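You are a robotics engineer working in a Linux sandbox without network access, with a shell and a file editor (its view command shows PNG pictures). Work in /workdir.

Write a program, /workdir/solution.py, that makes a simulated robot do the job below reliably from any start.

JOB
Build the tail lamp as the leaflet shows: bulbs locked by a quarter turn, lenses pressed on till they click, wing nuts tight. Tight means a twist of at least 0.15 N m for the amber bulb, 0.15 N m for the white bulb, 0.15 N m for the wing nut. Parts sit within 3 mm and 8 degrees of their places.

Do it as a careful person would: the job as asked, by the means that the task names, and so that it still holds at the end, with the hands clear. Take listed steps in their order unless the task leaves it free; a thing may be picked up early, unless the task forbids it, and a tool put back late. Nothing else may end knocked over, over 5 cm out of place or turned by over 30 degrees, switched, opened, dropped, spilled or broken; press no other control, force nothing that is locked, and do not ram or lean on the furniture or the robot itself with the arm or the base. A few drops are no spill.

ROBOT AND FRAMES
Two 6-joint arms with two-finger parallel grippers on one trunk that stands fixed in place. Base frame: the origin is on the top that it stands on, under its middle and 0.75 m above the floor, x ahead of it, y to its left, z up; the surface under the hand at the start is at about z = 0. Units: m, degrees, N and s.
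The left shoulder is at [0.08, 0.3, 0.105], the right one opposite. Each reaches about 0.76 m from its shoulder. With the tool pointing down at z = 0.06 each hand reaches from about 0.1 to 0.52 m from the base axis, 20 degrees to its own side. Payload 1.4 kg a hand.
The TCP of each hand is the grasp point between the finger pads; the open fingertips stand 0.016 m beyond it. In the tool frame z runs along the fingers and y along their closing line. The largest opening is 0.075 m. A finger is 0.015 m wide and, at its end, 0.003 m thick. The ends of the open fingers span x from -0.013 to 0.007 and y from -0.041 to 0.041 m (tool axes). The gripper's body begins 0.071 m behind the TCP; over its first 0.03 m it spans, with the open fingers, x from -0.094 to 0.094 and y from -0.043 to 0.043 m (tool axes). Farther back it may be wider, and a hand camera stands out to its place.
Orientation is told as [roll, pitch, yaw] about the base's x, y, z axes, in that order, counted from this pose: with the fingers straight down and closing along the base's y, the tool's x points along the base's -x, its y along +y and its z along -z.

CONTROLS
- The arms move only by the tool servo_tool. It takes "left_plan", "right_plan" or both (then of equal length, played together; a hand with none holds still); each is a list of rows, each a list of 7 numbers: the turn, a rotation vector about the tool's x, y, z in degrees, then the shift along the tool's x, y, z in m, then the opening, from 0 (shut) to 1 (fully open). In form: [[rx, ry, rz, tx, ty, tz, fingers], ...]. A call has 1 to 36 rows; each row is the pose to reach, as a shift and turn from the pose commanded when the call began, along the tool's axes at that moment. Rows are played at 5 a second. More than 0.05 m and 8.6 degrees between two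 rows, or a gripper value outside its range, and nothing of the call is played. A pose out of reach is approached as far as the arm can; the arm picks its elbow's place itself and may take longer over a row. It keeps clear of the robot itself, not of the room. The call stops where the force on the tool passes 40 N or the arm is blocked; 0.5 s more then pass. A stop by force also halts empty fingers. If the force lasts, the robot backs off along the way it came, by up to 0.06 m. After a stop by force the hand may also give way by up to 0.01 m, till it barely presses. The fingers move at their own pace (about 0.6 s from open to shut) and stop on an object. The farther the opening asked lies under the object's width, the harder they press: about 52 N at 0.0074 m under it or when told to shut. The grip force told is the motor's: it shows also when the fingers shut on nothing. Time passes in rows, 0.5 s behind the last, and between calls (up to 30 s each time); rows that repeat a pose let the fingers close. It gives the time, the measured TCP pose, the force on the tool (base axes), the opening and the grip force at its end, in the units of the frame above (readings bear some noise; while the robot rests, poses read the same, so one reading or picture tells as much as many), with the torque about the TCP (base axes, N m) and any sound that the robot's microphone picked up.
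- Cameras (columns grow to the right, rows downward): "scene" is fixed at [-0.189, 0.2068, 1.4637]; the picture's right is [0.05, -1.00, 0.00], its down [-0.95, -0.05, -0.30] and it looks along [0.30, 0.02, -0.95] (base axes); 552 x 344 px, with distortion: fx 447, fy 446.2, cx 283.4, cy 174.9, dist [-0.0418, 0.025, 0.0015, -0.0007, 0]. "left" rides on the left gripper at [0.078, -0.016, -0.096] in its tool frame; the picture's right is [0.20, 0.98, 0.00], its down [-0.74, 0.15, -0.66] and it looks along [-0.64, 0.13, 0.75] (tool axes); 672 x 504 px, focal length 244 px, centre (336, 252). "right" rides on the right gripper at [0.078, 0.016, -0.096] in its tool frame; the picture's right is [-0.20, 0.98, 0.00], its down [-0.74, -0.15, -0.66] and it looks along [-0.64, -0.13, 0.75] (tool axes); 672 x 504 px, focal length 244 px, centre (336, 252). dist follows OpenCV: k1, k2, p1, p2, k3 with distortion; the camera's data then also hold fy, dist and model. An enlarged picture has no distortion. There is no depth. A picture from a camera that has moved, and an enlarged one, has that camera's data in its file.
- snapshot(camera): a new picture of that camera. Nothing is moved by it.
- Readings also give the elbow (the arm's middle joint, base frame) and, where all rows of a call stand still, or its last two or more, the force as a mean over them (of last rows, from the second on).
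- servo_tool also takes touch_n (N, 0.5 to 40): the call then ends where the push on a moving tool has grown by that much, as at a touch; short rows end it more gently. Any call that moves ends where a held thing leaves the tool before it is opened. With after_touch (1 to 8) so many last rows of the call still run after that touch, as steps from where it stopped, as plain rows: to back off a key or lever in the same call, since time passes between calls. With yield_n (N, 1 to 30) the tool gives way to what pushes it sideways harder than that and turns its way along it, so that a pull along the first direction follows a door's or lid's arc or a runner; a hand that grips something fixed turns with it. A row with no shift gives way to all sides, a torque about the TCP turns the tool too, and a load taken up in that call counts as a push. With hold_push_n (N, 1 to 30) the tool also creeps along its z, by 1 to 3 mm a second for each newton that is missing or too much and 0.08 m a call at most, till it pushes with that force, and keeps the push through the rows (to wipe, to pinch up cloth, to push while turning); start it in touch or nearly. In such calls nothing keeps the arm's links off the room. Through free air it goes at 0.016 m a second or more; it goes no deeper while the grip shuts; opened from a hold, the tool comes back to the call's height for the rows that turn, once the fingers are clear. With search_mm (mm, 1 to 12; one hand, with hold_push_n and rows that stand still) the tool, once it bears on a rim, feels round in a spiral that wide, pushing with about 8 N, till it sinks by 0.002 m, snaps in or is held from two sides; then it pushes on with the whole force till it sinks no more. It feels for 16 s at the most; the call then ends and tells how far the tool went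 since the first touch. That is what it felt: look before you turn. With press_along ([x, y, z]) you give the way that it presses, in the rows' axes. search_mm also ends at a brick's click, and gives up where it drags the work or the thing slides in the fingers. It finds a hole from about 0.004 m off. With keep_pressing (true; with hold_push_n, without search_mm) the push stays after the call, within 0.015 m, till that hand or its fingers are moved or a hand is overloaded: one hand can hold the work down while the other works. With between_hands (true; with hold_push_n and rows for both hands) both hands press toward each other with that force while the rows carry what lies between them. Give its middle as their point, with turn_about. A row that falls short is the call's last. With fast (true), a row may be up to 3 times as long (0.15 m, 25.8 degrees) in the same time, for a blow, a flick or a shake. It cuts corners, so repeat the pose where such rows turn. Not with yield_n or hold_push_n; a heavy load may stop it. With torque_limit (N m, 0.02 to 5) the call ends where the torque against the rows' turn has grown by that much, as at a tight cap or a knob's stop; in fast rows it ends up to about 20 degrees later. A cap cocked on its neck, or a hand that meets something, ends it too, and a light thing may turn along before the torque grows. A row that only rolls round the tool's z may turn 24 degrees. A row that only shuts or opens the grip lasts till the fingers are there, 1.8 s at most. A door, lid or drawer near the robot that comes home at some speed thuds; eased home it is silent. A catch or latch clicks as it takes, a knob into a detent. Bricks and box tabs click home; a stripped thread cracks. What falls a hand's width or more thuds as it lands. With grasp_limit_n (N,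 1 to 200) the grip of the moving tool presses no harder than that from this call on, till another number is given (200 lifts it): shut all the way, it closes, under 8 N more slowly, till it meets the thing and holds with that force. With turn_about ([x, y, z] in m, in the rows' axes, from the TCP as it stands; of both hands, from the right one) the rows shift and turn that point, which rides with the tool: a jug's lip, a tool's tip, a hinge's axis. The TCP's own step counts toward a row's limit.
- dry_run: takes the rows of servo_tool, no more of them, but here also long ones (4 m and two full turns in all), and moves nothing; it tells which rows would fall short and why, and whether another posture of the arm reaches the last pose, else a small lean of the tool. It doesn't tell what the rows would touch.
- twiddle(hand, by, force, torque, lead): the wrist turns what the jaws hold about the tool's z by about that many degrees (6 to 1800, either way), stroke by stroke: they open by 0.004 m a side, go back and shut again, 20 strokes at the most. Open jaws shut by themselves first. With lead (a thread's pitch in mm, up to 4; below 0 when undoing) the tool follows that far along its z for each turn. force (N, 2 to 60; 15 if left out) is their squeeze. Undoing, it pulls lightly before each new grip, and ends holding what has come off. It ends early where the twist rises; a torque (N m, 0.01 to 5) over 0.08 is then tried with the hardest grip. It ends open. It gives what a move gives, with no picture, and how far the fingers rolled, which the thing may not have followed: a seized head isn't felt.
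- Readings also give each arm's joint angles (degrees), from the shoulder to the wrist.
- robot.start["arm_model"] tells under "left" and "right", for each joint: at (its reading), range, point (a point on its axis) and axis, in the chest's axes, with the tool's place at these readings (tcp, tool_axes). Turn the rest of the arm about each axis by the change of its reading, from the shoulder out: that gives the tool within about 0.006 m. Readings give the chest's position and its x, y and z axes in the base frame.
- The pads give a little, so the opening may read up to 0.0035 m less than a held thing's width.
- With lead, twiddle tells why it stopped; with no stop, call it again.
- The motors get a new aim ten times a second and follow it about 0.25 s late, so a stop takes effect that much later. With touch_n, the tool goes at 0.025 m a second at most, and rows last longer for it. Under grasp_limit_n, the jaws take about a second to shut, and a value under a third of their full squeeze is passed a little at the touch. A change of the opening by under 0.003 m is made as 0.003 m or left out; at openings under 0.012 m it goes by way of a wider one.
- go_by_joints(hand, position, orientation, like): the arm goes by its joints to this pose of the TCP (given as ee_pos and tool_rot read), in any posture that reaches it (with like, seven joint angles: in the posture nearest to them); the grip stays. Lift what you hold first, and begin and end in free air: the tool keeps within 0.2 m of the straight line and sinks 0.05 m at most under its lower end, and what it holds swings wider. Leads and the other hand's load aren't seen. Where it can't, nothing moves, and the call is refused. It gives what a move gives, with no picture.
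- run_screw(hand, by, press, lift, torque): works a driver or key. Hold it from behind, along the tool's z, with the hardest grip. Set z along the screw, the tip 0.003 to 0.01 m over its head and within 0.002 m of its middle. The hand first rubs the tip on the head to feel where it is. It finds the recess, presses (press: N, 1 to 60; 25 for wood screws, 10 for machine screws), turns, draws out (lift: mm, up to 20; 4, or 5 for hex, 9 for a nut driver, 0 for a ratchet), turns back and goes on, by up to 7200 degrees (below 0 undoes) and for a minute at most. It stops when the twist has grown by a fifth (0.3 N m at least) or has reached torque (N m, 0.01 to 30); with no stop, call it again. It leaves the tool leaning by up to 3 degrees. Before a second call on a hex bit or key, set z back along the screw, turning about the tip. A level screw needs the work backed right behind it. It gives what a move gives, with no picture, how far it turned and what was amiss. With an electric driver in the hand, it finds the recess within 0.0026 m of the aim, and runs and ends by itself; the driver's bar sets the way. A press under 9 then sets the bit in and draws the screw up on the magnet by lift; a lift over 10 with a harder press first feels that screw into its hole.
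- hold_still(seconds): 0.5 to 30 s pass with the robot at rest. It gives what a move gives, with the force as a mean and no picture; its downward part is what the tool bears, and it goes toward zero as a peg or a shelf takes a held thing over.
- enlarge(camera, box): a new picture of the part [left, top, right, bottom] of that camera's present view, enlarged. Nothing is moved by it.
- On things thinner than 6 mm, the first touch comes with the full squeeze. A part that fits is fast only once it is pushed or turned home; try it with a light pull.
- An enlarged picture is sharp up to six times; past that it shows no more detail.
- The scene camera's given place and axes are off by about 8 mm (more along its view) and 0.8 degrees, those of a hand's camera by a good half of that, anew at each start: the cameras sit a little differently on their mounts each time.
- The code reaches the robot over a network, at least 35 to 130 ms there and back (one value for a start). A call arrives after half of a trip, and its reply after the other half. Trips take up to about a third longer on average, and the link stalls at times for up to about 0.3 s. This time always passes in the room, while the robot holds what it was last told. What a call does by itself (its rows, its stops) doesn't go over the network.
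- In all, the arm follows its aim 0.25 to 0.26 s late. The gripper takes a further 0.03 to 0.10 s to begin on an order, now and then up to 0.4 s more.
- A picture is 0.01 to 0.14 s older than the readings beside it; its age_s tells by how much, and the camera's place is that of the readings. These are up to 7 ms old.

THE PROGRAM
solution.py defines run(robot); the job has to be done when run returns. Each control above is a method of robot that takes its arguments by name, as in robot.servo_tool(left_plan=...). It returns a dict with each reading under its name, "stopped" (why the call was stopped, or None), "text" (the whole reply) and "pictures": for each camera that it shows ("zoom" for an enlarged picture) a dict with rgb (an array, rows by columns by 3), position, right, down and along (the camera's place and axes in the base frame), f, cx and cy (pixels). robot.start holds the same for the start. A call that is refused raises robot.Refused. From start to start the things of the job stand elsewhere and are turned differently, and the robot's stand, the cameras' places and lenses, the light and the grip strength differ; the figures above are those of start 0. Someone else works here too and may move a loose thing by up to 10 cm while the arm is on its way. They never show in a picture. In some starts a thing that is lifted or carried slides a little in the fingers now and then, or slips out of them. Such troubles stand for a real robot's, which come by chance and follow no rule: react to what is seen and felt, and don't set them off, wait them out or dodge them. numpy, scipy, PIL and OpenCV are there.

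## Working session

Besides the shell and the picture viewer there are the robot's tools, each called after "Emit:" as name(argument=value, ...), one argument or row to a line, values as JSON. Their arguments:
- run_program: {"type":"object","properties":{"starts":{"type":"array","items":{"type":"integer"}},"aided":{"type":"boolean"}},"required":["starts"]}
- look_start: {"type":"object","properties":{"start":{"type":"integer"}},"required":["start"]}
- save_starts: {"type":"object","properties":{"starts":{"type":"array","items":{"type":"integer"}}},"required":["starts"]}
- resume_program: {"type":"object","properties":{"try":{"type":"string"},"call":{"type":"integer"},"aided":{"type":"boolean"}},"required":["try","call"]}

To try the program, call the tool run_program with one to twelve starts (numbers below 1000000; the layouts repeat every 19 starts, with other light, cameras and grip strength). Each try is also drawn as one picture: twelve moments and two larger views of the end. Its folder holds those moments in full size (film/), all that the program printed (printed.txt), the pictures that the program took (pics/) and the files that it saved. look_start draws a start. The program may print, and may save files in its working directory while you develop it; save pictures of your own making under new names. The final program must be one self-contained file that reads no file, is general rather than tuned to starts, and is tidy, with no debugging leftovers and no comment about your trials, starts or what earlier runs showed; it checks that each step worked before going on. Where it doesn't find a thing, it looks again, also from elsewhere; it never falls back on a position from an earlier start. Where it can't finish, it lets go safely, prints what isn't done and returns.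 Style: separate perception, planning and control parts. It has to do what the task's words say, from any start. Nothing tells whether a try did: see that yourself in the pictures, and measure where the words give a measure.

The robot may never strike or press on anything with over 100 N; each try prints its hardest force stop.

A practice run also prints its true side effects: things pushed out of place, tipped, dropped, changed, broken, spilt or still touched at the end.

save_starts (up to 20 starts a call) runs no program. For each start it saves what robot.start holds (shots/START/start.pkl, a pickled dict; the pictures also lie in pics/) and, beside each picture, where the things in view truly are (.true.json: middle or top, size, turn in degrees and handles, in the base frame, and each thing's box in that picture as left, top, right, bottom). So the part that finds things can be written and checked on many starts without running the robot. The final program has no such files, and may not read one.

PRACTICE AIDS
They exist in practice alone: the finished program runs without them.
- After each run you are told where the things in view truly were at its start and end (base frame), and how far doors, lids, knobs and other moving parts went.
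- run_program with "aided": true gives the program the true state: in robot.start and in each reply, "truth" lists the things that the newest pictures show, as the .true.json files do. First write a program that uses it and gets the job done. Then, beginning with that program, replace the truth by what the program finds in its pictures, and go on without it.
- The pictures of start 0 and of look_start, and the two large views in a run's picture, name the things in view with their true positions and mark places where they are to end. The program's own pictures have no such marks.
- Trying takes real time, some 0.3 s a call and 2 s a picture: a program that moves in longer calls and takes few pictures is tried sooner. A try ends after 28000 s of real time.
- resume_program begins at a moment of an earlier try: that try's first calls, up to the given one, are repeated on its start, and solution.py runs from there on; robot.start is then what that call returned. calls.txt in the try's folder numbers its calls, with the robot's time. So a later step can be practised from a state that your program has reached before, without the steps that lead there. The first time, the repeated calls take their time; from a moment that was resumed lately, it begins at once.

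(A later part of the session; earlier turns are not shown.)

```bash
cd /workdir && cat src/l_routes.py src/k_paths.py
```

```text
# ======================================================================================
# Planning: grasps, and stops on the way where one grasp will not do
# ======================================================================================

@dataclass
class Hop:
    """One carry: an arm takes a part with a grasp and brings it to a pose, which may be its seat."""
    part: Thing
    arm: object
    grasp: Grasp
    source: np.ndarray
    target: np.ndarray
    final: bool
    cost: float

    @property
    def start(self):
        return self.source @ self.grasp.tool


@dataclass
class Shove:
    """The shut fingers push a part along the table, from where no hand can take it."""
    part: Thing
    arm: object
    start: np.ndarray
    way: np.ndarray
    cost: float


class Planner:
    HOVER, LIFT = 0.035, 0.017
    STEP, TILT = 7.5 * DEG, 9 * DEG
    HOP_COST = 6.0

    def __init__(self, bench, calibration, arms):
        self.bench, self.calibration, self.arms = bench, calibration, arms

    def supposing(self, without, *added):
        return Planner(self.bench.changed(without, *added), self.calibration, self.arms)

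    def other(self, arm):
        return self.arms[SIDES[1 - SIDES.index(arm.side)]]

    def blocks(self, *without):
        return self.bench.blocks(*without) + self.calibration.fixed_blocks()

    def space(self, arm, *without, alone=False):
        """The room of an arm as it is now; alone leaves out the other arm."""
        load = arm.load
        balls = load and np.c_[apply(load.pose, load.part.kind.balls[:, :3]), load.part.kind.balls[:, 3]]
        blocks = self.blocks(load and load.part, *without) + ([] if alone else arm_blocks(self.other(arm)))
        return Space(arm, blocks, max(arm.width, arm.opening), balls)

    @staticmethod
    def posture_costs(space, tools, rise=HOVER, least=0.5 * MM):
        """What speaks against standing at each tool pose and coming down to it; infinite where it cannot be."""
        raised = tools + pose(EZ * rise) - np.eye(4)
        low, high = space.arm.joints_for(tools), space.arm.joints_for(raised)
        room = np.minimum(space.room(low), space.room(high))
        costs = np.full(len(tools), np.inf)
        able = np.flatnonzero((room > 2.5 * DEG) & (tools[:, 2, 2] < -0.5))
        gap = np.full(len(tools), -1.0)
        if len(able):
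            gap[able] = space.gaps(low[able], 0.006)
            able = able[gap[able] > least]
        if len(able):
            able = able[space.gaps((low[able] + high[able]) / 2, 0.006) > least]
            costs[able] = (2.5 * (1 + tools[able, 2, 2]) + np.exp(-room[able] / (6 * DEG))
                           + np.exp(-gap[able] / 0.002) + 0.1 * low[able, 5] ** 2)
        return costs

    def grasp_table(self, part, placings, seat=None):
        """For each placing of a part, each arm and each grasp: the cost, and the twin pose that has it."""
        kind, blocks, arms = part.kind, self.blocks(part), list(self.arms.values())
        twins = [kind.twins(T) for T in placings]
        everyone = np.vstack(twins)
        costs = np.full((len(everyone), len(arms), len(kind.grasps)), np.inf)
        for (side, arm), (index, grasp) in itertools.product(enumerate(arms), enumerate(kind.grasps)):
            if seat is None or grasp.fitting:
                opening, rise = (seat.release, seat.approach - seat.rest) if seat else (grasp.opening, self.HOVER)
                space = Space(arm, blocks, opening)
                costs[:, side, index] = self.posture_costs(space, everyone @ grasp.tool, rise) + grasp.cost / 2
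        split = np.split(costs, np.cumsum([len(some) for some in twins])[:-1])
        return np.array([some.min(0) for some in split]), np.array([t[some.argmin(0)] for t, some in zip(twins, split)])

    def can_take(self, part):
        return np.isfinite(self.grasp_table(part, [part.pose])[0]).any()

    def free_spots(self, part, count):
        """Places on the table, between the arms and well clear of all else."""
        base = self.calibration.base
        spots = apply(base, [(x, y, 0.01) for x in np.arange(0.12, 0.46, 0.02) for y in np.arange(-0.5, 0.51, 0.02)])
        clear = np.min([piece.distance(spots) for piece in self.blocks(part)], 0) - min(part.kind.reach, 0.05)
        ranges = np.array([norm(spots - self.calibration.foot(side)[:3, 3]) for side in SIDES])
        merit = (np.minimum(clear, 0.05) - 0.15 * np.abs(ranges - 0.33).max(0) - 0.05 * norm(spots)
                 - 10 * (clear < 0.018))
        chosen = []
        while len(chosen) < count and merit.max() > -5:
            chosen.append(spots[merit.argmax()])
            merit[norm(spots - chosen[-1]) < 0.065] = -10
        return chosen

    def stops(self, part):
        """Ever longer lists of poses in which the part can be put down on the way."""
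        kind, blocks = part.kind, self.blocks(part) + [block(0.065, 0.165, 0, 0.1)]
        for count in (5, 14, 40):
            found = [flat(*spot[:2]) @ T for spot in self.free_spots(part, count) for rest in kind.stops
                     for T in kind.headings(rest, 30 * DEG)]
            found = [T for T in found if Thing(kind, T).gap_to(blocks) > 0.012]
            if found:
                yield found

    def route(self, part, seat=None, failed=()):
        """The first hop of the cheapest way of a part to a seat, or else to any free place; None if there is none.

        An arm and a grasp cost more at the places where they have failed.
        """
        kind, arms = part.kind, list(self.arms.values())

        def cheapest(costs, targets, final):
            placing, side, index = np.unravel_index(costs.argmin(), costs.shape)
            return Hop(part, arms[side], kind.grasps[index], sources[side, index], targets[placing, side, index],
                       final, costs.min())

        def table(placings, at_seat=None):
            costs, poses = self.grasp_table(part, placings, at_seat)
            for hop in (move for move in failed if isinstance(move, Hop) and move.part.kind is kind):
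                near = norm(np.array(placings)[:, None, :3, 3] - [hop.source[:3, 3], hop.target[:3, 3]]).min(1) < 0.04
                costs[near, arms.index(hop.arm)] += [2.5 if grasp is hop.grasp else 1.0 for grasp in kind.grasps]
            return costs, poses

        (take,), (sources,) = table([part.pose])
        if not np.isfinite(take).any():
            return None
        if seat:
            fit, goals = table(seat.goals(), seat)
            if np.isfinite(take + fit).any():
                return cheapest(take + fit, goals, True)
        for stops in self.stops(part):
            put, poses = table(stops)
            get = table([kind.settled(T) for T in stops])[0] if len(kind.stops) > 1 else put
            onward = (get + fit.min(0)).min((1, 2)) if seat else np.zeros(len(stops))
            onward = np.minimum(onward, self.HOP_COST + (get + (put + onward[:, None, None]).min(0)).min((1, 2)))
            total = take + put + onward[:, None, None] + self.HOP_COST
            if np.isfinite(total).any():
                return cheapest(total, poses, False)
        return None

    def shove(self, part):
        """The best push that brings a part into the open; None if there is none."""
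        kind, blocks, options = part.kind, self.blocks(part), []
        tilts = [np.eye(3)] + [rot(rot(EZ * k * 60 * DEG) @ EX * tilt * DEG) for k in range(6) for tilt in (15, 30)]
        axes = [tilt @ tool_axes(yaw) for tilt in tilts for yaw in np.arange(12) * 30 * DEG]
        spots = apply(part.pose, kind.balls[:, :3]) - part.middle
        for heading in np.arange(24) * 15 * DEG:
            along = rot(EZ * heading) @ EX
            if min(part.gap_to(blocks, along * run) for run in (0.01, 0.03, 0.05, 0.07)) < min(part.gap_to(blocks) - MM, 0.004):
                continue
            tip = part.middle * (1, 1, 0) - along * ((kind.balls[:, 3] - spots @ along).max() + 0.012) + EZ * 0.004
            starts = np.array([pose(tip - R[:, 2] * FINGERTIP, R) for R in axes])
            moved = Thing(kind, shifted(part.pose, along * 0.05))
            outcome = 4 * (not self.supposing(part, moved).can_take(moved)) - 50 * min(moved.gap_to(blocks), 0.04)
            for arm in self.arms.values():
                costs = self.posture_costs(Space(arm, self.blocks(), 0.0), starts) + outcome
                for run in (0.03, 0.06):
                    costs += self.posture_costs(Space(arm, blocks, 0.0), starts + pose(along * run) - np.eye(4)) / 2
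                options.append(Shove(part, arm, starts[costs.argmin()], along * 0.06, costs.min()))
        return min((shove for shove in options if shove.cost < np.inf), key=lambda shove: shove.cost, default=None)

    @staticmethod
    def over_housing(part):
        return part.gap_to([block(0.032, 0.14, FLOOR, 0.2)]) < 0

    def hindrances(self, seat, parts):
        """Loose things that lie over the housing, or that no hand could take once the seat is filled."""
        later = self.supposing(None, Thing(seat.kind, flat(0, seat.y, 0, seat.home), True))
        return [other for other in self.bench.loose()
                if other not in parts and (self.over_housing(other) or not later.can_take(other))]

    def moves(self, seat, done, failed):
        """What might be done next for a seat, the best first; None for what cannot be done."""
        parts, moved = self.bench.loose(seat.kind), [move.part for move in done]
        parts = [part for part in parts if self.over_housing(part)] or parts
        for other in self.hindrances(seat, parts):
            if other not in moved:
                yield self.route(other, None, failed)
        yield min(filter(None, (self.route(part, seat, failed) for part in parts)), key=lambda hop: hop.cost, default=None)
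        for part, other in itertools.product(parts, self.bench.loose()):
            near = min(norm(other.middle - part.middle), norm(other.middle - EY * seat.y)) < other.kind.reach + 0.11
            if near and other is not part and other not in moved and self.supposing(other).route(part, seat):
                yield self.route(other, None, failed)
        for part in parts:
            yield self.shove(part)

    def next_move(self, seat, done, failed):
        return next(filter(None, self.moves(seat, done, failed)), None)

    def stop_for(self, arm):
        """Where an arm can put down what it holds."""
        load = arm.load
        for stops in itertools.chain(self.stops(load.part), [[load.origin]]):
            twins = np.vstack([load.part.kind.twins(T) for T in stops])
            costs = self.posture_costs(Space(arm, self.blocks(load.part), load.grasp.opening), twins @ load.grasp.tool)
            if np.isfinite(costs).any():
                return twins[costs.argmin()]
        raise Trouble(f"there is no room to put down the {load.part.kind.name}")

    def stance(self, tools, opening, *without):
        """The arm and the one of these tool poses that suit each other best."""
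        arms = list(self.arms.values())
        costs = np.array([self.posture_costs(Space(arm, self.blocks(*without), opening), np.array(tools), self.LIFT)
                          for arm in arms])
        if not np.isfinite(costs).any():
            raise Trouble("no hand can get there")
        side, index = np.unravel_index(costs.argmin(), costs.shape)
        return arms[side], tools[index]

    def stroke(self, part, wanted):
        """The arm that turns a standing part farthest clockwise, and the tool's poses along that turn.

        The tool tilts away from the housing's middle, and may lean over from one turning grasp to the next.
        """
        grasps, blocks, count, options = part.kind.turning_grasps, self.blocks(part), round(2 * np.pi / self.STEP), []
        tilt = np.r_[-self.TILT * part.pose[1, 3] / STUDS[0], np.zeros(5)]
        tools = np.array([[nudged(part.pose @ flat(0, 0, -k * self.STEP) @ grasp.tool @ pose(EZ * 0.012), tilt)
                           @ pose(EZ * -0.012) for k in range(count)] for grasp in grasps])
        leaning = np.abs(np.arange(len(grasps))[:, None] - np.arange(len(grasps)))
        leaning = np.where(leaning > 1, np.inf, leaning)
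        for arm in self.arms.values():
            shut, opened = (np.array([self.posture_costs(Space(arm, blocks, width), row, rise) for row in tools])
                            for width, rise in ((grasps[0].width, 0.0), (grasps[0].opening, self.LIFT)))
            for first in range(0, count, count // (part.kind.folds or count)):
                spent, ways = opened[:, first], [[tool] for tool in tools[:, first]]
                for steps in range(1, round(wanted / self.STEP) + 1):
                    at, before = (first + steps) % count, (spent + leaning).argmin(1)
                    spent = (spent + leaning).min(1) + shut[:, at] / 4
                    if not np.isfinite(spent).any():
                        break
                    ways = [ways[index] + [tool] for index, tool in zip(before, tools[:, at])]
                    total = spent + opened[:, at]
                    options.append((total.min() - 3 * steps, arm, ways[total.argmin()]))
        cost, arm, way = min(options, key=lambda option: option[0], default=(np.inf, None, None))
        if not np.isfinite(cost):
            raise Trouble(f"no hand can turn the {part.kind.name}")
        return arm, np.array(way)

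    def outlooks(self, arm, point, distances=(0.08, 0.11, 0.15, 0.2), leans=(0, -0.25, 0.3, 0.6), like=None):
        """Joint angles from which the arm's camera sees a point beyond its fingertips, best first."""
        axes = [(tool_axes(yaw, lean), lean) for yaw in np.arange(24) * 15 * DEG for lean in leans]
        tools = np.array([pose(point - distance * R[:, 2], R) for distance in distances for R, _ in axes])
        costs = np.array([1.5 * max(lean, 0) + 4 * distance for distance in distances for _, lean in axes])
        space, q = self.space(arm, alone=True), arm.joints_for(tools)
        able = np.flatnonzero(space.room(q) > 4 * DEG)
        if len(able):
            able = able[space.gaps(q[able]) > Space.TRAVEL_GAP]
        roll = q[able, 5] - (0 if like is None else like[5])
        return q[able[np.argsort(costs[able] + 0.3 * np.abs(roll))]]

    def varied_outlooks(self, arm, point, count):
        """A few outlooks on a point that differ as much as can be."""
        q, chosen = self.outlooks(arm, point, (0.11, 0.14, 0.2), (0, 0.35, 0.7)), [0]
        while len(chosen) < min(count, len(q)):
            chosen.append(norm((q[:, None] - q[chosen]) * (1, 1, 1, 1, 1, 0.5)).min(1).argmax())
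        return sorted(q[chosen], key=lambda joints: joints[5]) if len(q) else []

    def elbow_room(self, arm, joints, other_joints):
        """How far an arm stays from the other one when they have these joint angles."""
        centres, radii, _ = self.space(arm).body(joints[None])
        return min((piece.distance(centres) - radii).min() for piece in arm_blocks(self.other(arm), other_joints))

    def parking(self, arm, other_goal):
        """Joint angles with the hand drawn in and turned away, that leave the other arm room at its goal."""
        outward = 1 if arm.side == "left" else -1
        q = np.array([perch(outward * swing * DEG, radius, 0.16) for swing in (60, 80, 40, 100, 120, 20)
                      for radius in (0.17, 0.14, 0.24, 0.3)])
        left_over = [self.elbow_room(self.other(arm), other_goal, joints) for joints in q]
        return q[np.minimum(self.space(arm, alone=True).gaps(q, 0.04), left_over).argmax()]


# ======================================================================================
# Planning: keeping clear
# ======================================================================================

def perch(swing, radius, height, lean=0.0, roll=0.0):
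    """Joint angles for the wrist standing over a place in the arm's own plane."""
    q = solve_chain(pose((radius, 0, height), tool_axes(0, lean)))
    q[0], q[5] = swing, roll
    return q


class Blocked(Trouble):
    """There is no free way, and nothing has moved."""


class Space:
    """The room that one arm has, with its present opening and load, among a list of blocks."""

    TRAVEL_GAP, OWN_GAP = 0.014, 0.01

    def __init__(self, arm, blocks, width, load=None):
        self.arm, self.foot, self.blocks = arm, arm.foot, blocks
        self.balls = gripper_balls(width) if load is None else np.vstack([gripper_balls(width), load])
        self.guarded = guarded_balls(arm.side, width)
        trunk, across = pose(-arm.calibration.feet[arm.side]), pose(arm.calibration.feet[arm.side] * (0, -2, 0))
        self.fences = [FOOT_FENCE, TRUNK_FENCE.placed(trunk), FOOT_FENCE.placed(across), SHOULDER_FENCE.placed(across)]
        self.offset = arm.calibration.of(arm.side, Calibration.OFFSET)
        self.centres = np.array([piece.pose[:3, 3] for piece in blocks])
        self.extents = np.array([np.abs(piece.pose[:3, :3]) @ piece.half for piece in blocks])

    def room(self, q):
        """How far the joints are from their ends and the elbow from being straight."""
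        return np.minimum(joint_room(q - self.offset), np.nan_to_num(q[..., 2] - 22 * DEG, nan=-1))

    @staticmethod
    def ride(balls, q):
        """The centres of balls that ride with the tool, their distances from the upper arm's axis, and the joints."""
        T, points, axes = chain(q)
        centres = balls[:, :3] @ T[:, :3, :3].transpose(0, 2, 1) + T[:, None, :3, 3]
        upper, spokes = (points[:, 2] - points[:, 1])[:, None], centres - points[:, 1:2]
        along = np.clip((spokes * upper).sum(-1) / UPPER_ARM[2] ** 2, 0, 1)
        return centres, norm(spokes - along[..., None] * upper), points, axes

    def leeway(self, q):
        """How far the hand is from where the robot would stop it short of its own body."""
        centres, from_upper, points, _ = self.ride(self.guarded, q - self.offset)
        distances = [*(fence.distance(centres) for fence in self.fences), from_upper - 0.019,
                     norm(centres - points[:, 1:2] * (0.55, 0.55, 1)) - 0.032]
        return (np.min(distances, 0) - self.guarded[:, 3]).min(1)

    def body(self, q):
        """The centres and radii of balls that fill the hand and forearm, and how far the hand is from the upper arm."""
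        hand, from_upper, points, axes = self.ride(self.balls, q)
        shares = np.array([0, 0.25, 0.5, 0.75, 1.0])[:, None]
        links = np.concatenate([points[:, 2:3] + shares * (points[:, 3:4] - points[:, 2:3]), points[:, 4:5],
                                points[:, 4:5] + 0.045 * axes[:, 4:5]], 1)
        return (apply(self.foot, np.concatenate([hand, links], 1)), np.r_[self.balls[:, 3], [0.045] * 4, [0.06] * 3],
                (from_upper - self.balls[:, 3]).min(1) - 0.042)

    def gaps(self, q, enough=0.04):
        """The least distance to anything for each row of joint angles, up to what is enough."""
        centres, radii, from_upper = self.body(q)
        gap = np.min([(centres[..., 2] - radii).min(1), from_upper, self.leeway(q) - self.OWN_GAP,
                      np.full(len(q), enough)], 0)
        low, high = (centres - radii[:, None]).min(1), (centres + radii[:, None]).max(1)
        for piece, centre, extent in zip(self.blocks, self.centres, self.extents):
            near = np.flatnonzero(np.maximum(low - centre - extent, centre - extent - high).max(1) < gap)
            if len(near):
                gap[near] = np.minimum(gap[near], (piece.distance(centres[near]) - radii).min(1))
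        return gap

    def passable(self, a, b, ends, margin):
        """Whether the straight joint move is free; near an end of the journey less room is asked."""
        count = int(np.abs((b - a) * (0.55, 0.5, 0.4, 0.3, 0.22, 0.15)).sum() / 0.012) + 2
        q = np.linspace(a, b, count)
        asked = np.full(count, margin)
        for end, gap in ends:
            asked = np.minimum(asked, gap - 1.5 * MM + 2 * margin * np.abs(q - end).max(1))
        return (self.gaps(q, margin + MM) >= asked).all()

    def perches(self, start, goal, random, scattered):
        """Joint angles over both ends of a journey, drawn in from there, and so many scattered along it."""
        nodes = [solve_chain(shifted(chain(q)[0], rot(EZ * q[0]) @ (aside, 0, 1) * rise))
                 for q in (start, goal) for rise in (0.02, 0.05, 0.08) for aside in (0, 0.7, -0.7)]
        nodes += [perch(q[0], *drawn_in, roll) for q in (start, goal) for roll in (q[5], 0)
                  for drawn_in in ((0.17, 0.195, 15 * DEG), (0.15, 0.22, 30 * DEG), (0.12, 0.25, 42 * DEG))]
        for _ in range(scattered):
            between = start + (goal - start) * np.clip(random.uniform(-0.3, 1.3), 0, 1)
            lean = max(0, random.uniform(-0.6, 0.9))
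            nodes.append(perch(between[0] + random.normal(0, 0.15), random.uniform(0.15, 0.4) + 0.1 * lean,
                               random.uniform(0.13, 0.18) + 0.14 * lean, lean, between[5] * random.choice([1, 1, 0])))
        nodes = np.array(nodes)
        return nodes[self.room(nodes) > 2 * DEG]

    def shortest(self, nodes, ends, margin):
        """The nodes to pass from the first to the second, by a lazy search; None if there is no way."""
        cost = norm((nodes[:, None] - nodes) * (1, 1, 1, 0.6, 0.5, 0.4)) + 0.1
        queue, came_from, checks = [(0.0, 0.0, 0, 0)], {}, 0
        while queue and checks < 500:
            _, spent, node, before = heapq.heappop(queue)
            if node in came_from:
                continue
            checks += 1
            if node and not self.passable(nodes[before], nodes[node], ends, margin):
                continue
            came_from[node] = before
            if node == 1:
                way = [1]
                while came_from[way[-1]]:
                    way.append(came_from[way[-1]])
                return list(nodes[way[::-1]])
            for other in range(1, len(nodes)):
                if other not in came_from:
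                    total = spent + cost[node, other]
                    heapq.heappush(queue, (total + 1.5 * cost[other, 1], total, other, node))
        return None

    def path(self, start, goal):
        """Joint angles to pass on a free way; a narrow one is taken only where no wide one is found."""
        ends, random = list(zip((start, goal), self.gaps(np.array([start, goal])))), np.random.default_rng(1)
        for margin, scattered in itertools.product(self.TRAVEL_GAP * np.array([1, 0.6, 0.3]), (0, 90)):
            if self.passable(start, goal, ends, margin):
                return [goal]
            nodes = self.perches(start, goal, random, scattered)
            way = self.shortest(np.vstack([start, goal, nodes[self.gaps(nodes) > margin]]), ends, margin)
            if way:
                return way
        raise Blocked("no free way was found")
```

```bash
cd /workdir && cat src/z_job.py src/n_hands.py
```

```text
# ======================================================================================
# The job
# ======================================================================================

class Job:
    PATIENCE, SEARCHES = 10, 2

    def __init__(self, robot):
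        model, chest = robot.start["arm_model"], np.array(robot.start["chest position"])
        self.calibration = Calibration({side: (chest + model[side]["point"][0]) * (1, 1, 0) for side in SIDES})
        self.bench = Bench()
        self.arms = {side: Arm(robot, side, self.calibration) for side in SIDES}
        self.eyes = Eyes(robot, self.bench, self.calibration)
        self.scout = Scout(self.bench, self.calibration, self.eyes)
        self.planner = Planner(self.bench, self.calibration, self.arms)
        self.hands = Hands(self.arms, self.planner, self.eyes)
        self.fitter = Fitter(self.planner, self.eyes, self.hands)
        self.to_do = list(SEATS)

    # ---- looking

    def shoot(self, arm):
        return self.scout.shoot(arm, self.planner.other(arm))

    def sweep(self, lean=15 * DEG):
        """Wide pictures of the whole table from both hands."""
        for arm in self.arms.values():
            arm.opening = FULL_OPENING
            self.hands.move(arm, perch(0, 0.17, 0.195, lean))
        return [self.shoot(arm) for arm in self.arms.values() for _ in self.hands.sweep(arm, lean)]

    def glance(self, point):
        """A wide picture from high over a point, if a hand can get there."""
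        for arm in sorted(self.arms.values(), key=lambda arm: norm(arm.foot[:3, 3] - point)
                          - 0.2 * (arm.side in self.hands.working)):
            if self.hands.look_at(arm, point, distances=(0.13, 0.16, 0.2)):
                return [self.shoot(arm)]
        return []

    def survey(self):
        """Finds the housing and all that stands round it, and measures the arms against the housing."""
        shots = [self.shoot(arm) for arm in self.arms.values()] + self.sweep()
        for arm in self.arms.values():
            self.eyes.measure_fingertips(arm)
        if not self.scout.find_housing(shots):
            self.calibration.start_from(np.eye(4))
            shots += self.sweep(30 * DEG)
            if not self.scout.find_housing(shots):
                raise Trouble("the housing was not found")
        self.scout.take_stock(shots)
        for arm in self.arms.values():
            for joints in self.planner.varied_outlooks(arm, EZ * FLOOR, 4):
                if self.hands.reaches(arm, joints):
                    self.eyes.anchor(arm, self.eyes.view(arm))

    def search(self, part):
        """Looks for a part round where it last was; tells whether it was found."""
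        shots = []
        for corner in square(part.middle, 0.05)[[0, 2, 1, 3]]:
            shots += self.glance(np.r_[corner, 0.02])
            if len(shots) > 1 and self.scout.find_again(part, shots):
                return True
        return False

    def search_or_forget(self, part):
        if not self.search(part):
            self.bench.things.remove(part)

    def search_everywhere(self, kind):
        """Looks over the whole table again, then from over each stretch of it; tells whether all of a kind were found."""
        shots = self.sweep()
        self.scout.take_stock(shots)
        if kind in self.scout.missing():
            for x, y in itertools.product((0.25, 0.45), (-0.5, -0.25, 0, 0.25, 0.5)):
                shots += self.glance(apply(self.calibration.base, (x, y, 0.02)))
            self.scout.take_stock(shots)
        if kind in self.scout.missing() and self.scout.decoys:
            self.scout.decoys = []
            self.scout.take_stock(shots)
        return kind not in self.scout.missing()

    def examine(self, part, arm, move):
        """Looks closely at a part and its neighbours, with the hand turned as for the move if there is one."""
        if not self.hands.look_at(arm, part.middle, like=move and arm.joints_for(move.start)):
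            return
        gone = self.scout.review(self.shoot(arm), part.middle)
        viewers = itertools.chain([arm], () if part in gone else self.viewpoints(part.middle, arm))
        seen = any(self.scout.make_out(viewer, part) for viewer in viewers)
        if not seen and part not in gone:
            self.scout.decoys.append(part)
        for thing in gone:
            if thing is not part:
                self.search(thing)
        if not seen:
            self.search_or_forget(part)

    def viewpoints(self, point, first=None):
        """Brings one hand after the other to different outlooks on a point, and yields the arm at each."""
        for arm in sorted(self.arms.values(), key=lambda arm: (arm is not first, norm(arm.foot[:3, 3] - point))):
            for joints in self.planner.varied_outlooks(arm, point, 2):
                if self.hands.reaches(arm, joints):
                    yield arm

    def inspect(self, part, doubt, viewpoints):
        """The pose of a part in the housing from the first viewpoint that shows it; None if none does."""
        poses = (self.eyes.inspect(arm, part, doubt) for arm in viewpoints)
        return next((T for T in poses if T is not None), None)

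    # ---- building

    def perform(self, move, seat):
        """Makes a move; a lens that it brings to its seat is pressed on in the same grip."""
        arm, part = move.arm, move.part
        if isinstance(move, Shove):
            self.hands.shove(move)
            return
        self.hands.take(move)
        if not move.final:
            self.hands.put_down(arm, move.target)
            return
        self.fitter.set_in(arm, seat, yaw_of(move.target))
        try:
            if part.kind in LENSES:
                self.fitter.press_till_snap(arm, arm.load.pose[:3, 3])
        finally:
            self.fitter.leave(arm, seat)

    def fasten(self, part, seat):
        """Presses or turns a part home as its kind needs, and checks that it sits there."""
        arm = self.arms[min(self.hands.working)]
        if part.kind is SEAL:
            arm = self.fitter.press_seal(part)
        elif part.kind.turning_grasps:
            arm = self.fitter.tighten(part, seat)
            part.fast = part.pose[2, 3] < seat.home + 2 * MM
        elif part.kind in LENSES and not part.fast:
            arm = self.fitter.press_lens(part)
        part.pose = flat(0, seat.y, yaw_of(part.pose), seat.home)
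        seen = self.inspect(part, 1.5 * MM, itertools.chain([arm], () if part.fast else self.viewpoints(part.middle)))
        if not (part.fast if seen is None else seat.holds(seen, 1.7 * MM, part.fast)):
            raise Trouble(f"the {part.kind.name} does not sit home in its place")

    def reconsider(self, part, seat):
        """After a mishap at a seat: a part that is not well in it counts as loose again, or as lost."""
        seen = self.inspect(part, 3 * MM, self.viewpoints(part.middle))
        if seen is not None and seat.holds(seen, seat.rest - seat.home + 2 * MM, part.fast):
            part.pose = flat(0, seat.y, yaw_of(seen), np.clip(seen[2, 3], seat.home, seat.rest))
            part.fast = part.fast and seen[2, 3] < seat.home + 2 * MM
        elif part.fast:
            return
        elif seen is not None:
            part.pose, part.fitted = seen, False
        elif not self.search(part):
            self.bench.things.remove(part)
            if not self.search_everywhere(part.kind):
                self.bench.things.append(part)

    def recover(self, seat):
        """Gets the hands clear and empty after a mishap, and finds out where the parts are."""
        for arm in self.arms.values():
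            lost = self.hands.back_off(arm) if arm.side in self.hands.working else None
            if lost and lost.kind is seat.kind and norm(lost.middle[:2] - (0, seat.y)) < 0.02:
                lost.pose, lost.fitted = flat(0, seat.y, yaw_of(lost.pose), seat.rest), True
            elif lost:
                lost.pose = shifted(lost.pose, -EZ * lost.pose[2, 3])
                self.search_or_forget(lost)
            elif arm.load:
                self.hands.put_down(arm, self.planner.stop_for(arm))
        if self.bench.part_in(seat):
            self.reconsider(self.bench.part_in(seat), seat)

    def fill(self, seat):
        """Works at a seat, planning anew after every look, move and mishap, till a part sits home in it."""
        done, failed, examined, shaken, searches = [], [], [], False, 0
        for _ in range(50):
            move = None
            try:
                if shaken:
                    self.recover(seat)
                    examined, shaken = [], False
                if self.bench.part_in(seat):
                    self.fasten(self.bench.part_in(seat), seat)
                    return
                move = self.planner.next_move(seat, done, failed)
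                looks = [(move.part, move.arm)] if move else itertools.product(self.bench.loose(seat.kind),
                                                                               self.arms.values())
                look = next((look for look in looks if look not in examined), None)
                if look:
                    examined.append(look)
                    self.examine(*look, move)
                elif move:
                    self.perform(move, seat)
                    done, examined = done + [move], []
                elif searches < self.SEARCHES:
                    searches += 1
                    self.search_everywhere(seat.kind)
                else:
                    break
            except Trouble:
                failed, shaken = failed + [move], True
                if len(failed) >= self.PATIENCE:
                    raise
        raise Trouble(f"no way was found to bring the {seat.kind.name} to its place")

    def assemble(self):
        while self.to_do:
            self.fill(self.to_do[0])
            self.to_do.pop(0)

    def withdraw(self):
        """Puts down what a hand still holds and parks both arms."""
        for arm in sorted(self.arms.values(), key=lambda arm: arm.side not in self.hands.working):
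            for _ in range(3):
                try:
                    self.hands.back_off(arm)
                    if arm.load:
                        self.hands.put_down(arm, self.planner.stop_for(arm))
                    self.hands.park(arm, self.planner.other(arm).joints)
                    break
                except Trouble as trouble:
                    print(f"The {arm.side} arm is not clear yet: {trouble}.")


def run(robot):
    job = Job(robot)
    try:
        job.survey()
        job.assemble()
        print("The tail lamp is built.")
    except Exception as trouble:
        print(f"Stopped: {trouble}. Not fitted: {', '.join(seat.kind.name for seat in job.to_do)}.")
    finally:
        job.withdraw()


# ======================================================================================
# Control: going, taking and putting down
# ======================================================================================

class Hands:
    """The basic skills. One arm works at a time while the other is parked."""

    def __init__(self, arms, planner, eyes):
        self.arms, self.planner, self.eyes = arms, planner, eyes
        self.working, self.engaged = set(), None

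    def engage(self, arm):
        """Makes sure of an arm's aim, which a stop of the other arm may have changed."""
        arm.aim_known &= arm is self.engaged
        self.engaged = arm
        arm.take_aim()

    def move(self, arm, goal):
        self.engage(arm)
        arm.correction = np.eye(4)
        arm.follow(self.planner.space(arm).path(arm.joints, goal), rest=2)

    def park(self, arm, other_goal):
        self.move(arm, self.planner.parking(arm, other_goal))
        self.working.discard(arm.side)

    def travel(self, arm, goal):
        other = self.planner.other(arm)
        if other.side in self.working or self.planner.elbow_room(arm, goal, other.joints) < 2 * Space.TRAVEL_GAP:
            self.park(other, goal)
        self.working.add(arm.side)
        self.move(arm, goal)

    def reaches(self, arm, goal):
        """Travels to a goal if there is a free way; tells whether there was."""
        try:
            self.travel(arm, goal)
        except Blocked:
            return False
        return True

    def travel_to(self, arm, tool):
        arm.correction = np.eye(4)
        goal = arm.joints_for(tool)
        if not joint_room(goal) > 0:
            raise Trouble("the place is out of reach")
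        self.travel(arm, goal)

    def look_at(self, arm, point, **options):
        """Brings the camera over a point; tells whether it could."""
        arm.correction = np.eye(4)
        return any(self.reaches(arm, joints) for joints in self.planner.outlooks(arm, point, **options)[:15:5])

    def sweep(self, arm, lean):
        """Swings the drawn-in hand round high over the table, looking to either side; yields at each halt."""
        self.engage(arm)
        outward = 1 if arm.side == "left" else -1
        for roll, swings in ((90, (-55, -25, 5, 35, 65, 95)), (-90, (70, 40, 10, -20, -50)), (0, (50,))):
            for swing in swings:
                arm.follow([perch(outward * swing * DEG, 0.17, 0.195, lean, outward * roll * DEG)], 0.045, 8 * DEG)
                yield
        self.working.add(arm.side)

    def rise(self, arm, height, pace=0.012):
        arm.glide(shifted(arm.tool, EZ * height), pace)

    def close_on(self, arm, part, grasp, squeeze):
        arm.grip(0, squeeze)
        if not grasp.width - 4.5 * MM < arm.width < grasp.width + 2.5 * MM:
            width = arm.width
            arm.grip(grasp.opening)
            raise Trouble(f"the fingers closed to {width / MM:.0f} mm on the {part.kind.name}")

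    def come_down(self, arm, part, tool, opening):
        """Brings the fingers to a pose beside a part, measuring the part once more on the way.

        Fingertips that drag cannot be centred, so they go the last of the way to the table afterwards.
        """
        beside, arm.opening = inv(part.pose) @ tool, opening
        self.travel_to(arm, shifted(tool, EZ * Planner.HOVER))
        arm.glide(shifted(tool, EZ * 0.018), rest=2)
        if not self.eyes.measure(arm, self.eyes.close_up(arm, part), part, 1.5 * MM, 1.5 * DEG):
            raise Trouble(f"the {part.kind.name} is not where it was")
        goal, balls = part.pose @ beside, gripper_balls(opening)
        spare = max(0, 3.5 * MM - (apply(goal, balls[:, :3])[:, 2] - balls[:, 3]).min())
        goal = shifted(goal, EZ * spare)
        arm.glide(goal, 0.006)
        arm.settle(goal, tolerance=1.0 * MM, height=1.0 * MM, heading=1.5 * DEG, tries=4)
        if norm((arm.tool - goal)[:3, 3]) > 3.5 * MM:
            raise Trouble(f"the fingers did not get down beside the {part.kind.name}")
        if spare > 1.5 * MM:
            self.sink(arm, spare + (arm.tool - goal)[2, 3] + 2.5 * MM, EZ * FINGERTIP)

    def take(self, hop):
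        """Grips a part and lifts it."""
        arm, part, grasp = hop.arm, hop.part, hop.grasp
        twin = inv(part.pose) @ hop.source
        self.come_down(arm, part, hop.start, grasp.opening)
        self.close_on(arm, part, grasp, part.kind.squeeze)
        held, meant = inv(arm.tool) @ part.pose @ twin, inv(grasp.tool)
        held[:3, :3] = rot(EY * rotvec(held[:3, :3] @ meant[:3, :3].T)[1]) @ meant[:3, :3]
        held[1, 3] = meant[1, 3]
        arm.load = Load(part, grasp, hop.source, held, held, arm.width)
        self.rise(arm, Planner.HOVER)

    def shove(self, shove):
        arm, part = shove.arm, shove.part
        self.come_down(arm, part, shove.start, 0.0)
        arm.glide(shifted(arm.tool, shove.way), 0.006, learn=False)
        part.pose = shifted(part.pose, 0.8 * shove.way)
        arm.glide(shifted(arm.tool, 0.15 * -shove.way), 0.006)
        self.rise(arm, Planner.HOVER)

    def let_go(self, arm, opening):
        load = arm.load
        load.part.pose = arm.tool @ load.pose
        arm.grip(opening)
        arm.load = None

    def sink(self, arm, depth, point):
        """Lowers the tool by the shoulder alone, which does not sway it. Gives how far it went."""
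        before = apply(arm.tool, point)[2]
        arm.follow([arm.joints + np.eye(6)[1] * depth / -arm.jacobian(point)[5, 1]], 0.003, rest=2, learn=False)
        return before - apply(arm.tool, point)[2]

    def push(self, arm, force, point, seconds=1.0):
        """Builds up a downward push at a point that rides with the tool."""
        load = arm.jacobian(point)[5] * -force / Arm.STIFFNESS
        aim = arm.motor_angles(arm.joints) + load
        aim[1] += arm.friction[1][1]
        arm.steer(aim, 0.012, rest=int(seconds * 5))

    def put_down(self, arm, target):
        """Sets the load on the table; one that is to right itself is drawn toward the upright."""
        load = arm.load
        self.travel_to(arm, shifted(target @ inv(load.pose), EZ * Planner.HOVER))
        self.eyes.measure_load(arm)
        arm.glide(shifted(target @ inv(load.pose), EZ * 0.003), 0.008)
        self.sink(arm, 0.005, load.pose[:3, 3])
        if Kind.teeters(target):
            arm.glide(shifted(arm.tool, target[:3, 2] * (-0.01, -0.01, -0.001)), 0.006, learn=False)
        arm.relax()
        self.let_go(arm, load.grasp.opening)
        load.part.pose = load.part.kind.settled(pose((*load.part.pose[:2, 3], target[2, 3]), target[:3, :3]))
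        self.rise(arm, Planner.HOVER)

    def back_off(self, arm):
        """After a step has failed: takes the push off, lifts the hand clear and gives the part that it has lost."""
        self.engage(arm)
        load, lost = arm.load, None
        if load:
            arm.grip(0, load.part.kind.squeeze)
            if abs(arm.width - load.width) > 3 * MM:
                self.let_go(arm, load.grasp.opening)
                lost = load.part
        arm.relax()
        if not arm.load and arm.opening < arm.width - 2 * MM:
            arm.grip(arm.width + 8 * MM)
        for bias in (1, 1, 0.002, 0.002, 0.002):
            space, outward = self.planner.space(arm), unit((arm.tool - arm.foot)[:3, 3] * (1, 1, 0))
            tools = np.array([shifted(arm.tool, 0.015 * unit(EZ + aside * outward)) for aside in (0, 1, -1)])
            q = np.nan_to_num(arm.joints_for(tools))
            merits = np.where((space.room(q) > 0) & (space.leeway(q) > 0), space.gaps(q) + (bias, 0, 0), -1)
            if space.gaps(arm.joints[None])[0] < Space.TRAVEL_GAP and merits.max() > -1:
                arm.glide(tools[merits.argmax()])
        return lost
```

```bash
cd /workdir && cat src/o_fitter.py src/m_arm.py
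```

```text
# ======================================================================================
# Control: setting parts in, pressing them home and turning them tight
# ======================================================================================

class Fitter:
    """Works at the housing. Every step is measured against the housing itself."""

    FLEX = 0.17 * MM
    PECKS = [np.zeros(3)] * 2 + [rot(EZ * yaw * DEG) @ EX * 1.4 * MM for yaw in (90, 270, 30, 210, 150, 330)]
    PITCH = {NUT: 1 * MM, AMBER_BULB: 4 * MM, WHITE_BULB: 4 * MM}
    STIFF, TIGHT = 0.25, 0.42

    def __init__(self, planner, eyes, hands):
        self.planner, self.eyes, self.hands = planner, eyes, hands

    def sight(self, arm, y):
        self.eyes.anchor(arm, self.eyes.view(arm, np.array((0, 0.6 * y, FLOOR)), 0.13))
        if arm.load:
            self.eyes.measure_load(arm)

    def line_up(self, arm, seat, mouth):
        """Holds the load just over a pose, so that it gets there when the shoulder alone lowers it."""
        def over(height):
            slope = arm.jacobian(arm.load.pose[:3, 3])[:, 1]
            return nudged(mouth, slope / slope[5] * height) @ inv(arm.load.pose)

        arm.glide(over(0.004), 0.008, rest=2)
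        for _ in range(3):
            self.sight(arm, seat.y)
            before = arm.reading
            arm.settle(over(0.003), arm.load.pose[:3, 3], heading=seat.heading)
            if arm.reading is before:
                break

    def gauge(self, arm, seat, mouth):
        """Sets a nut's rim on the stud's tip, since a picture tells badly how far off so small a part is.

        Gives a function that tells the nut's height from then on by the motors alone.
        """
        load, point = arm.load, arm.load.pose[:3, 3]
        self.line_up(arm, seat, shifted(mouth, arm.tool[:3, 1] * 0.004))
        self.hands.sink(arm, 0.009, point)
        self.hands.push(arm, 3, point, 0.4)
        ray, error = self.eyes.calibration.mount(arm.side)[:3, 3] - point, seat.mouth - apply(arm.tool, point)[2]
        load.pose = load.gripped = shifted(load.pose, ray * np.clip(error, -3 * MM, 3 * MM) / (arm.tool[2, :3] @ ray))
        datum = apply(chain(arm.reading)[0], point)[2] - seat.mouth
        arm.relax()
        self.hands.rise(arm, 0.01)
        return lambda: apply(chain(arm.reading)[0], point)[2] - datum

    def goes_in(self, arm, seat, height):
        """Lowers the load and pushes; under a push the arm bends, so that the height reads too low."""
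        point, inside = arm.load.pose[:3, 3], max(seat.mouth - 0.0035, (seat.mouth + seat.rest) / 2)
        self.hands.sink(arm, 0.007, point)
        for force in seat.pushes:
            self.hands.push(arm, force, point, 0.4)
            if height() + self.FLEX * force < inside:
                return True
        return False

    def set_in(self, arm, seat, yaw):
        """Brings the load down into its seat; where it catches, it is lifted, measured again and tried a little aside."""
        load = arm.load
        self.hands.travel_to(arm, flat(0, seat.y, yaw, seat.approach) @ inv(load.pose))
        self.sight(arm, seat.y)
        arm.glide(flat(0, seat.y, yaw, seat.approach - 0.002) @ inv(load.pose), 0.008)
        mouth, arm.snapped = flat(0, seat.y, yaw, seat.mouth), False
        height = self.gauge(arm, seat, mouth) if seat.kind is NUT else lambda: (arm.tool @ load.pose)[2, 3]
        for peck in self.PECKS:
            self.line_up(arm, seat, shifted(mouth, peck))
            if self.goes_in(arm, seat, height):
                if height() > seat.rest + 0.002:
                    arm.glide(shifted(arm.tool, EZ * (seat.rest + MM - height())), 0.006, learn=False)
                return
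            arm.relax()
            self.hands.rise(arm, 0.01)
        raise Trouble(f"the {seat.kind.name} would not go in")

    def leave(self, arm, seat):
        """Lets go of the load in its seat and lifts the hand off."""
        part = arm.load.part
        arm.relax()
        self.hands.let_go(arm, seat.release)
        part.fast = part.kind in LENSES and arm.snapped
        part.pose, part.fitted = flat(0, seat.y, yaw_of(part.pose), seat.home if part.fast else seat.rest), True
        self.hands.rise(arm, Planner.HOVER)

    def press_till_snap(self, arm, point):
        for force in (8, 14, 20, 26, 32):
            if not arm.snapped:
                self.hands.push(arm, force, point, 0.6)

    def touch_down(self, part, at, opening, yaws):
        """Brings the fingertips of whichever hand suits best just over a point of a part."""
        axes = [tool_axes(yaw * DEG, lean * DEG) for yaw in yaws for lean in (0, 10, 20, 30)]
        arm, tool = self.planner.stance([pose(at + EZ * 0.004 - R[:, 2] * FINGERTIP, R) for R in axes], opening)
        arm.opening = opening
        self.hands.travel_to(arm, shifted(tool, EZ * Planner.LIFT))
        self.sight(arm, at[1])
        arm.glide(tool, 0.008)
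        return arm

    def press_seal(self, part):
        """Presses the seal's two cross bars down with the open fingers."""
        arm = self.touch_down(part, EZ * (part.pose[2, 3] + 0.003), 0.059, (0, 180))
        for force in (5, 12, 20, 28):
            self.hands.push(arm, force, EZ * FINGERTIP)
        arm.relax()
        self.hands.rise(arm, Planner.HOVER)
        return arm

    def press_lens(self, part):
        """Presses on a lens with the fingertips till it clicks."""
        arm = self.touch_down(part, part.pose[:3, 3] + EZ * 0.052, 0.02, range(0, 360, 30))
        arm.snapped = False
        self.press_till_snap(arm, EZ * FINGERTIP)
        arm.relax()
        self.hands.rise(arm, 0.02)
        part.fast = arm.snapped
        return arm

    def stroke(self, part, seat, wanted):
        """Turns a part clockwise in one grip; gives the arm, and whether the part stood tight from the start of it."""
        arm, tools = self.planner.stroke(part, wanted)
        grasp = part.kind.turning_grasps[0]
        arm.opening = grasp.opening
        self.hands.travel_to(arm, shifted(tools[0], EZ * Planner.LIFT))
        self.eyes.anchor(arm, self.eyes.view(arm, part.pose[:3, 3], 0.08))
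        if part.kind.folds and abs(self.eyes.measure_heading(arm, part)) > 14 * DEG:
            return arm, False
        arm.glide(tools[0], 0.008)
        arm.settle(tools[0], tolerance=1.5 * MM, heading=3 * DEG, tries=2)
        self.hands.close_on(arm, part, grasp, 30)
        start, lead = arm.tool, self.PITCH[part.kind] / (2 * np.pi)
        path = [shifted(tool, (start - tools[0])[:3, 3] - EZ * (MM + lead * Planner.STEP * k)) for k, tool in enumerate(tools)]
        try:
            arm.follow(arm.joints_for(np.array(path[1:])), learn=False, torque_limit=self.STIFF)
            stiff = arm.torque[2] > self.STIFF
        except Interrupted:
            stiff = True
        before, after = (np.arctan2(tool[1, 1], tool[0, 1]) for tool in (start, arm.tool))
        turned = (before - after + 0.5) % (2 * np.pi) - 0.5 - stiff * 30 * DEG
        tight = stiff and turned < 20 * DEG and self.resists(arm, part)
        part.pose = flat(0, seat.y, yaw_of(part.pose) - turned, max(seat.home, part.pose[2, 3] - lead * turned))
        arm.relax()
        arm.grip(grasp.opening)
        self.hands.rise(arm, Planner.LIFT)
        return arm, tight

    def resists(self, arm, part):
        """Whether a gripped part stands against some degrees more with the twist of a tight one."""
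        axis, start = pose(part.pose[:3, 3]), arm.tool
        for degrees in (3, 6, 10, 14):
            arm.glide(axis @ flat(0, 0, -degrees * DEG) @ inv(axis) @ start, learn=False, rest=2)
            if arm.torque[2] > self.TIGHT:
                return True
        return False

    def tighten(self, part, seat):
        """Turns a bulb or a nut, stroke by stroke, till it is tight; gives the arm that did it."""
        wanted, strokes = (180 * DEG, 50) if part.kind is NUT else (135 * DEG, 5)
        for _ in range(strokes):
            arm, tight = self.stroke(part, seat, wanted)
            if tight:
                return arm
        raise Trouble(f"the {part.kind.name} does not get tight")


# ======================================================================================
# Control: one soft arm
# ======================================================================================

class Interrupted(Trouble):
    """The robot ended a move early."""


class Arm:
    """Moves an arm in true joint angles.

    The robot is only told shifts, so the aim of the motors is kept here. A joint rests short of its aim by
    its friction; that slack is learnt and added to every move. A force is made by aiming beyond the contact.
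    """

    STIFFNESS = np.array([80.0, 80.0, 80.0, 17.0, 17.0, 17.0])
    FRICTION = np.array([0.6, 1.3, 1.0, 0.8, 0.7, 0.8]) * DEG
    TAP_GAIN = np.array([0.42, 0.6, 0.6, 0.42, 0.42, 0.42])
    EASE = 0.25 * DEG

    def __init__(self, robot, side, calibration):
        self.robot, self.side, self.calibration = robot, side, calibration
        self.friction = {way: self.FRICTION.copy() for way in (-1, 1)}
        self.opening = FULL_OPENING
        self.correction = np.eye(4)
        self.load, self.snapped = None, False
        self.read(robot.start)
        self.aim, self.aim_known = self.reading.copy(), False

    # ---- state

    def read(self, reply):
        """Takes the readings; the tool's pose is finer than the joint angles and refines them."""
        angles = np.delete(reply[self.side + "_joint angles"], 2)
        q = (angles - JOINT_ZERO) * JOINT_SIGN[self.side] * DEG
        tool = pose(np.subtract(reply[self.side + "_ee_pos"], self.calibration.feet[self.side]),
                    Rotation.from_euler("xyz", reply[self.side + "_tool_rot"], degrees=True).as_matrix() @ TOOL_DOWN)
        scale = np.array([1, 1, 1, 10, 10, 10])
        J, error = jacobian(q) * scale[:, None], difference(tool, chain(q)[0]) * scale
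        self.reading = q + np.linalg.solve(J.T @ J + np.eye(6), J.T @ error)
        self.width = reply[self.side + "_width"]
        self.force = np.array(reply[self.side + "_ft_force"])
        self.torque = np.array(reply[self.side + "_torque"])
        self.snapped |= "snap" in reply.get("text", "").partition("heard")[2]

    @property
    def foot(self):
        return self.correction @ self.calibration.foot(self.side)

    @property
    def joints(self):
        return self.calibration.true_joints(self.side, self.reading, self.aim)

    @property
    def tool(self):
        return self.foot @ chain(self.joints)[0]

    @property
    def slack(self):
        return self.aim - self.motor_angles(self.joints)

    def motor_angles(self, q):
        return q - self.calibration.joint_error(self.side, q)

    def joints_for(self, tools):
        return solve_chain(inv(self.foot) @ tools)

    def jacobian(self, point=None):
        return np.kron(np.eye(2), self.foot[:3, :3]) @ jacobian(self.joints, point)

    # ---- aims

    def take_aim(self):
        """Sets the motors' aim to a known one, where the arm stands."""
        if self.aim_known:
            return
        aim = np.clip(self.reading, JOINT_LOW + DEG, JOINT_HIGH - DEG)
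        tool = chain(aim)[0]
        try:
            self.read(self.robot.go_by_joints(
                hand=self.side, position=(tool[:3, 3] + self.calibration.feet[self.side]).tolist(),
                orientation=Rotation.from_matrix(tool[:3, :3] @ TOOL_DOWN).as_euler("xyz", degrees=True).tolist()))
            self.aim, self.aim_known = aim, True
        except self.robot.Refused:
            pass

    def rows_through(self, aims, pace, turn):
        """The aims of the rows that lead through these aims, easing in and out."""
        corners = np.vstack([self.aim, aims])
        fine = np.vstack([corners[:1]] + [np.linspace(a, b, 9)[1:] for a, b in zip(corners, corners[1:])])
        T = chain(fine)[0]
        turned = norm(rotvec(T[1:, :3, :3] @ T[:-1, :3, :3].transpose(0, 2, 1)))
        moved = np.maximum(norm(np.diff(T[:, :3, 3], axis=0)), 0.2 * np.abs(np.diff(fine, axis=0)).max(1))
        run = np.r_[0, np.cumsum(np.maximum(moved / pace, turned / turn) + 1e-9)]
        count = int(np.ceil(run[-1])) + (run[-1] > 2)
        steps = np.ones(count)
        steps[[0, -1]] = 0.5
        at = np.cumsum(steps) / steps.sum() * run[-1]
        return np.stack([np.interp(at, run, column) for column in fine.T], 1)

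    def play(self, rows, **options):
        """Plays one row for each aim."""
        rows = np.clip(rows, JOINT_LOW + 0.3 * DEG, JOINT_HIGH - 0.3 * DEG)
        for first in range(0, len(rows), 20):
            part = rows[first:first + 20]
            steps = inv(chain(self.aim)[0]) @ chain(part)[0]
            plan = np.c_[rotvec(steps) / DEG, steps[:, :3, 3], np.full(len(part), self.opening / FULL_OPENING)]
            try:
                reply = self.robot.servo_tool(**{self.side + "_plan": plan.tolist()}, **options)
            except self.robot.Refused as refusal:
                raise Trouble(str(refusal)) from refusal
            self.read(reply)
            self.aim = np.array(part[-1])
            if reply["stopped"] or "out of reach" in reply["text"]:
                self.aim, self.aim_known = self.reading.copy(), False
                raise Interrupted(reply["stopped"]) if reply["stopped"] else Trouble("the arm could not follow")

    def steer(self, aims, pace=0.03, turn=7 * DEG, rest=1, **options):
        rows = self.rows_through(np.atleast_2d(aims), pace, turn)
        self.play(np.vstack([rows] + [rows[-1]] * rest), **options)

    def grip(self, opening, force=200):
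        self.opening = float(np.clip(opening, 0, FULL_OPENING))
        self.play([self.aim] * 3, grasp_limit_n=force)

    def relax(self):
        """Takes all push off the joints."""
        self.steer(self.motor_angles(self.joints), pace=0.012)

    # ---- moves

    def friction_toward(self, way):
        return np.where(way > 0, self.friction[1], -self.friction[-1])

    def learn_friction(self, way, moved):
        slack = self.slack
        for sign in (-1, 1):
            usable = (way == sign) & (moved * sign > 0.1 * DEG) & (slack * sign > 0.2 * DEG) & (slack * sign < 2.4 * DEG)
            self.friction[sign][usable] += 0.6 * (slack * sign - self.friction[sign])[usable]

    def follow(self, path, pace=0.03, turn=7 * DEG, rest=1, learn=True, **options):
        """Moves through the joint angles of a path, leading each joint by its friction."""
        start = anchor = last = self.joints
        slack, way, aims = self.slack, np.zeros(6), []
        for q in path:
            going = np.abs(q - anchor) > 0.15 * DEG
            turning = going & (np.sign(q - anchor) != way)
            way, anchor = np.where(going, np.sign(q - anchor), way), np.where(going, q, anchor)
            if turning.any():
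                start = np.where(turning, last, start)
                slack = np.where(turning, self.friction_toward(way), slack)
                aims.append(self.motor_angles(last) + np.where(turning, 0.8, 1) * slack)
            aims.append(self.motor_angles(q) + slack)
            last = q
        self.steer(aims, pace, turn, rest, **options)
        if learn:
            self.learn_friction(way, self.joints - start)

    def line_to(self, goal, step=0.006):
        """Joint angles along the straight way of the tool to a pose."""
        start = self.tool
        change = difference(goal, start)
        count = int(max(norm(change[3:]) / step, norm(change[:3]) / (4 * DEG))) + 1
        path = self.joints_for(np.array([nudged(start, change * k / count) for k in range(1, count + 1)]))
        if np.isnan(path).any() or np.abs(np.diff(np.vstack([self.joints, path]), axis=0)).max() > 25 * DEG:
            raise Trouble("the way is out of reach")
        return path

    def glide(self, goal, pace=0.012, **options):
        self.follow(self.line_to(goal), pace, **options)

    def tap(self, change, extra=0.0):
        """Turns joints by less than they would slip by themselves, with one short pulse; it leaves them at ease."""
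        way = np.sign(change)
        ease = np.clip(np.where(way != 0, way, self.aim - self.reading), -self.EASE, self.EASE)
        pulse = (1.35 * self.friction_toward(way) + way * extra + change / self.TAP_GAIN - ease) * (way != 0)
        step = jacobian(self.reading) @ pulse
        pulse /= max(1, norm(step[:3]) / (7 * DEG), norm(step[3:]) / 0.04)
        self.play(self.reading + ease + np.outer((0, 1, 0), pulse))

    def settle(self, goal, point=(0, 0, 0), tolerance=0.4 * MM, height=1.2 * MM, heading=1.0 * DEG, tries=10):
        """Brings a point that rides with the tool to where it lies when the tool is at the goal.

        The heavy joints make coarser steps, so the wrist makes up for what they leave over.
        """
        scale = np.array([1 / (2 * DEG), 1 / (2 * DEG), 1 / heading, 1 / tolerance, 1 / tolerance, 1 / height])
        extra = np.zeros((6, 2))
        for attempt in range(tries + 1):
            error = difference(goal @ pose(point), self.tool @ pose(point)) * scale
            there = max(norm(error[3:5]), np.abs(error).max()) < 1
            if attempt == tries or (there and np.abs(self.aim - self.reading).max() < 2 * self.EASE):
                return there
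            J, change = self.jacobian(point) * scale[:, None], np.zeros(6)
            for joints in () if there else ([3, 4, 5], [1, 3, 4, 5], [1, 2, 3, 4, 5], [0, 1, 2, 3, 4, 5]):
                change[joints] = np.linalg.lstsq(J[:, joints], error, rcond=None)[0]
                if np.abs(error - J @ change).max() < 0.7:
                    break
            if np.abs(change).max() > 25 * DEG:
                raise Trouble("the arm is far from where it should be")
            if np.abs(change).max() > 1.3 * DEG:
                self.follow([self.joints + change], 0.006)
                continue
            change[np.abs(change * norm(J.T)) < 0.3] = 0
            before, slot = self.joints, (np.arange(6), (change > 0).astype(int))
            self.tap(change, extra[slot])
            short = np.abs(change) - np.sign(change) * (self.joints - before)
            extra[slot] = np.clip(extra[slot] + 0.7 * short / self.TAP_GAIN, -0.8 * DEG, 1.5 * DEG)
```

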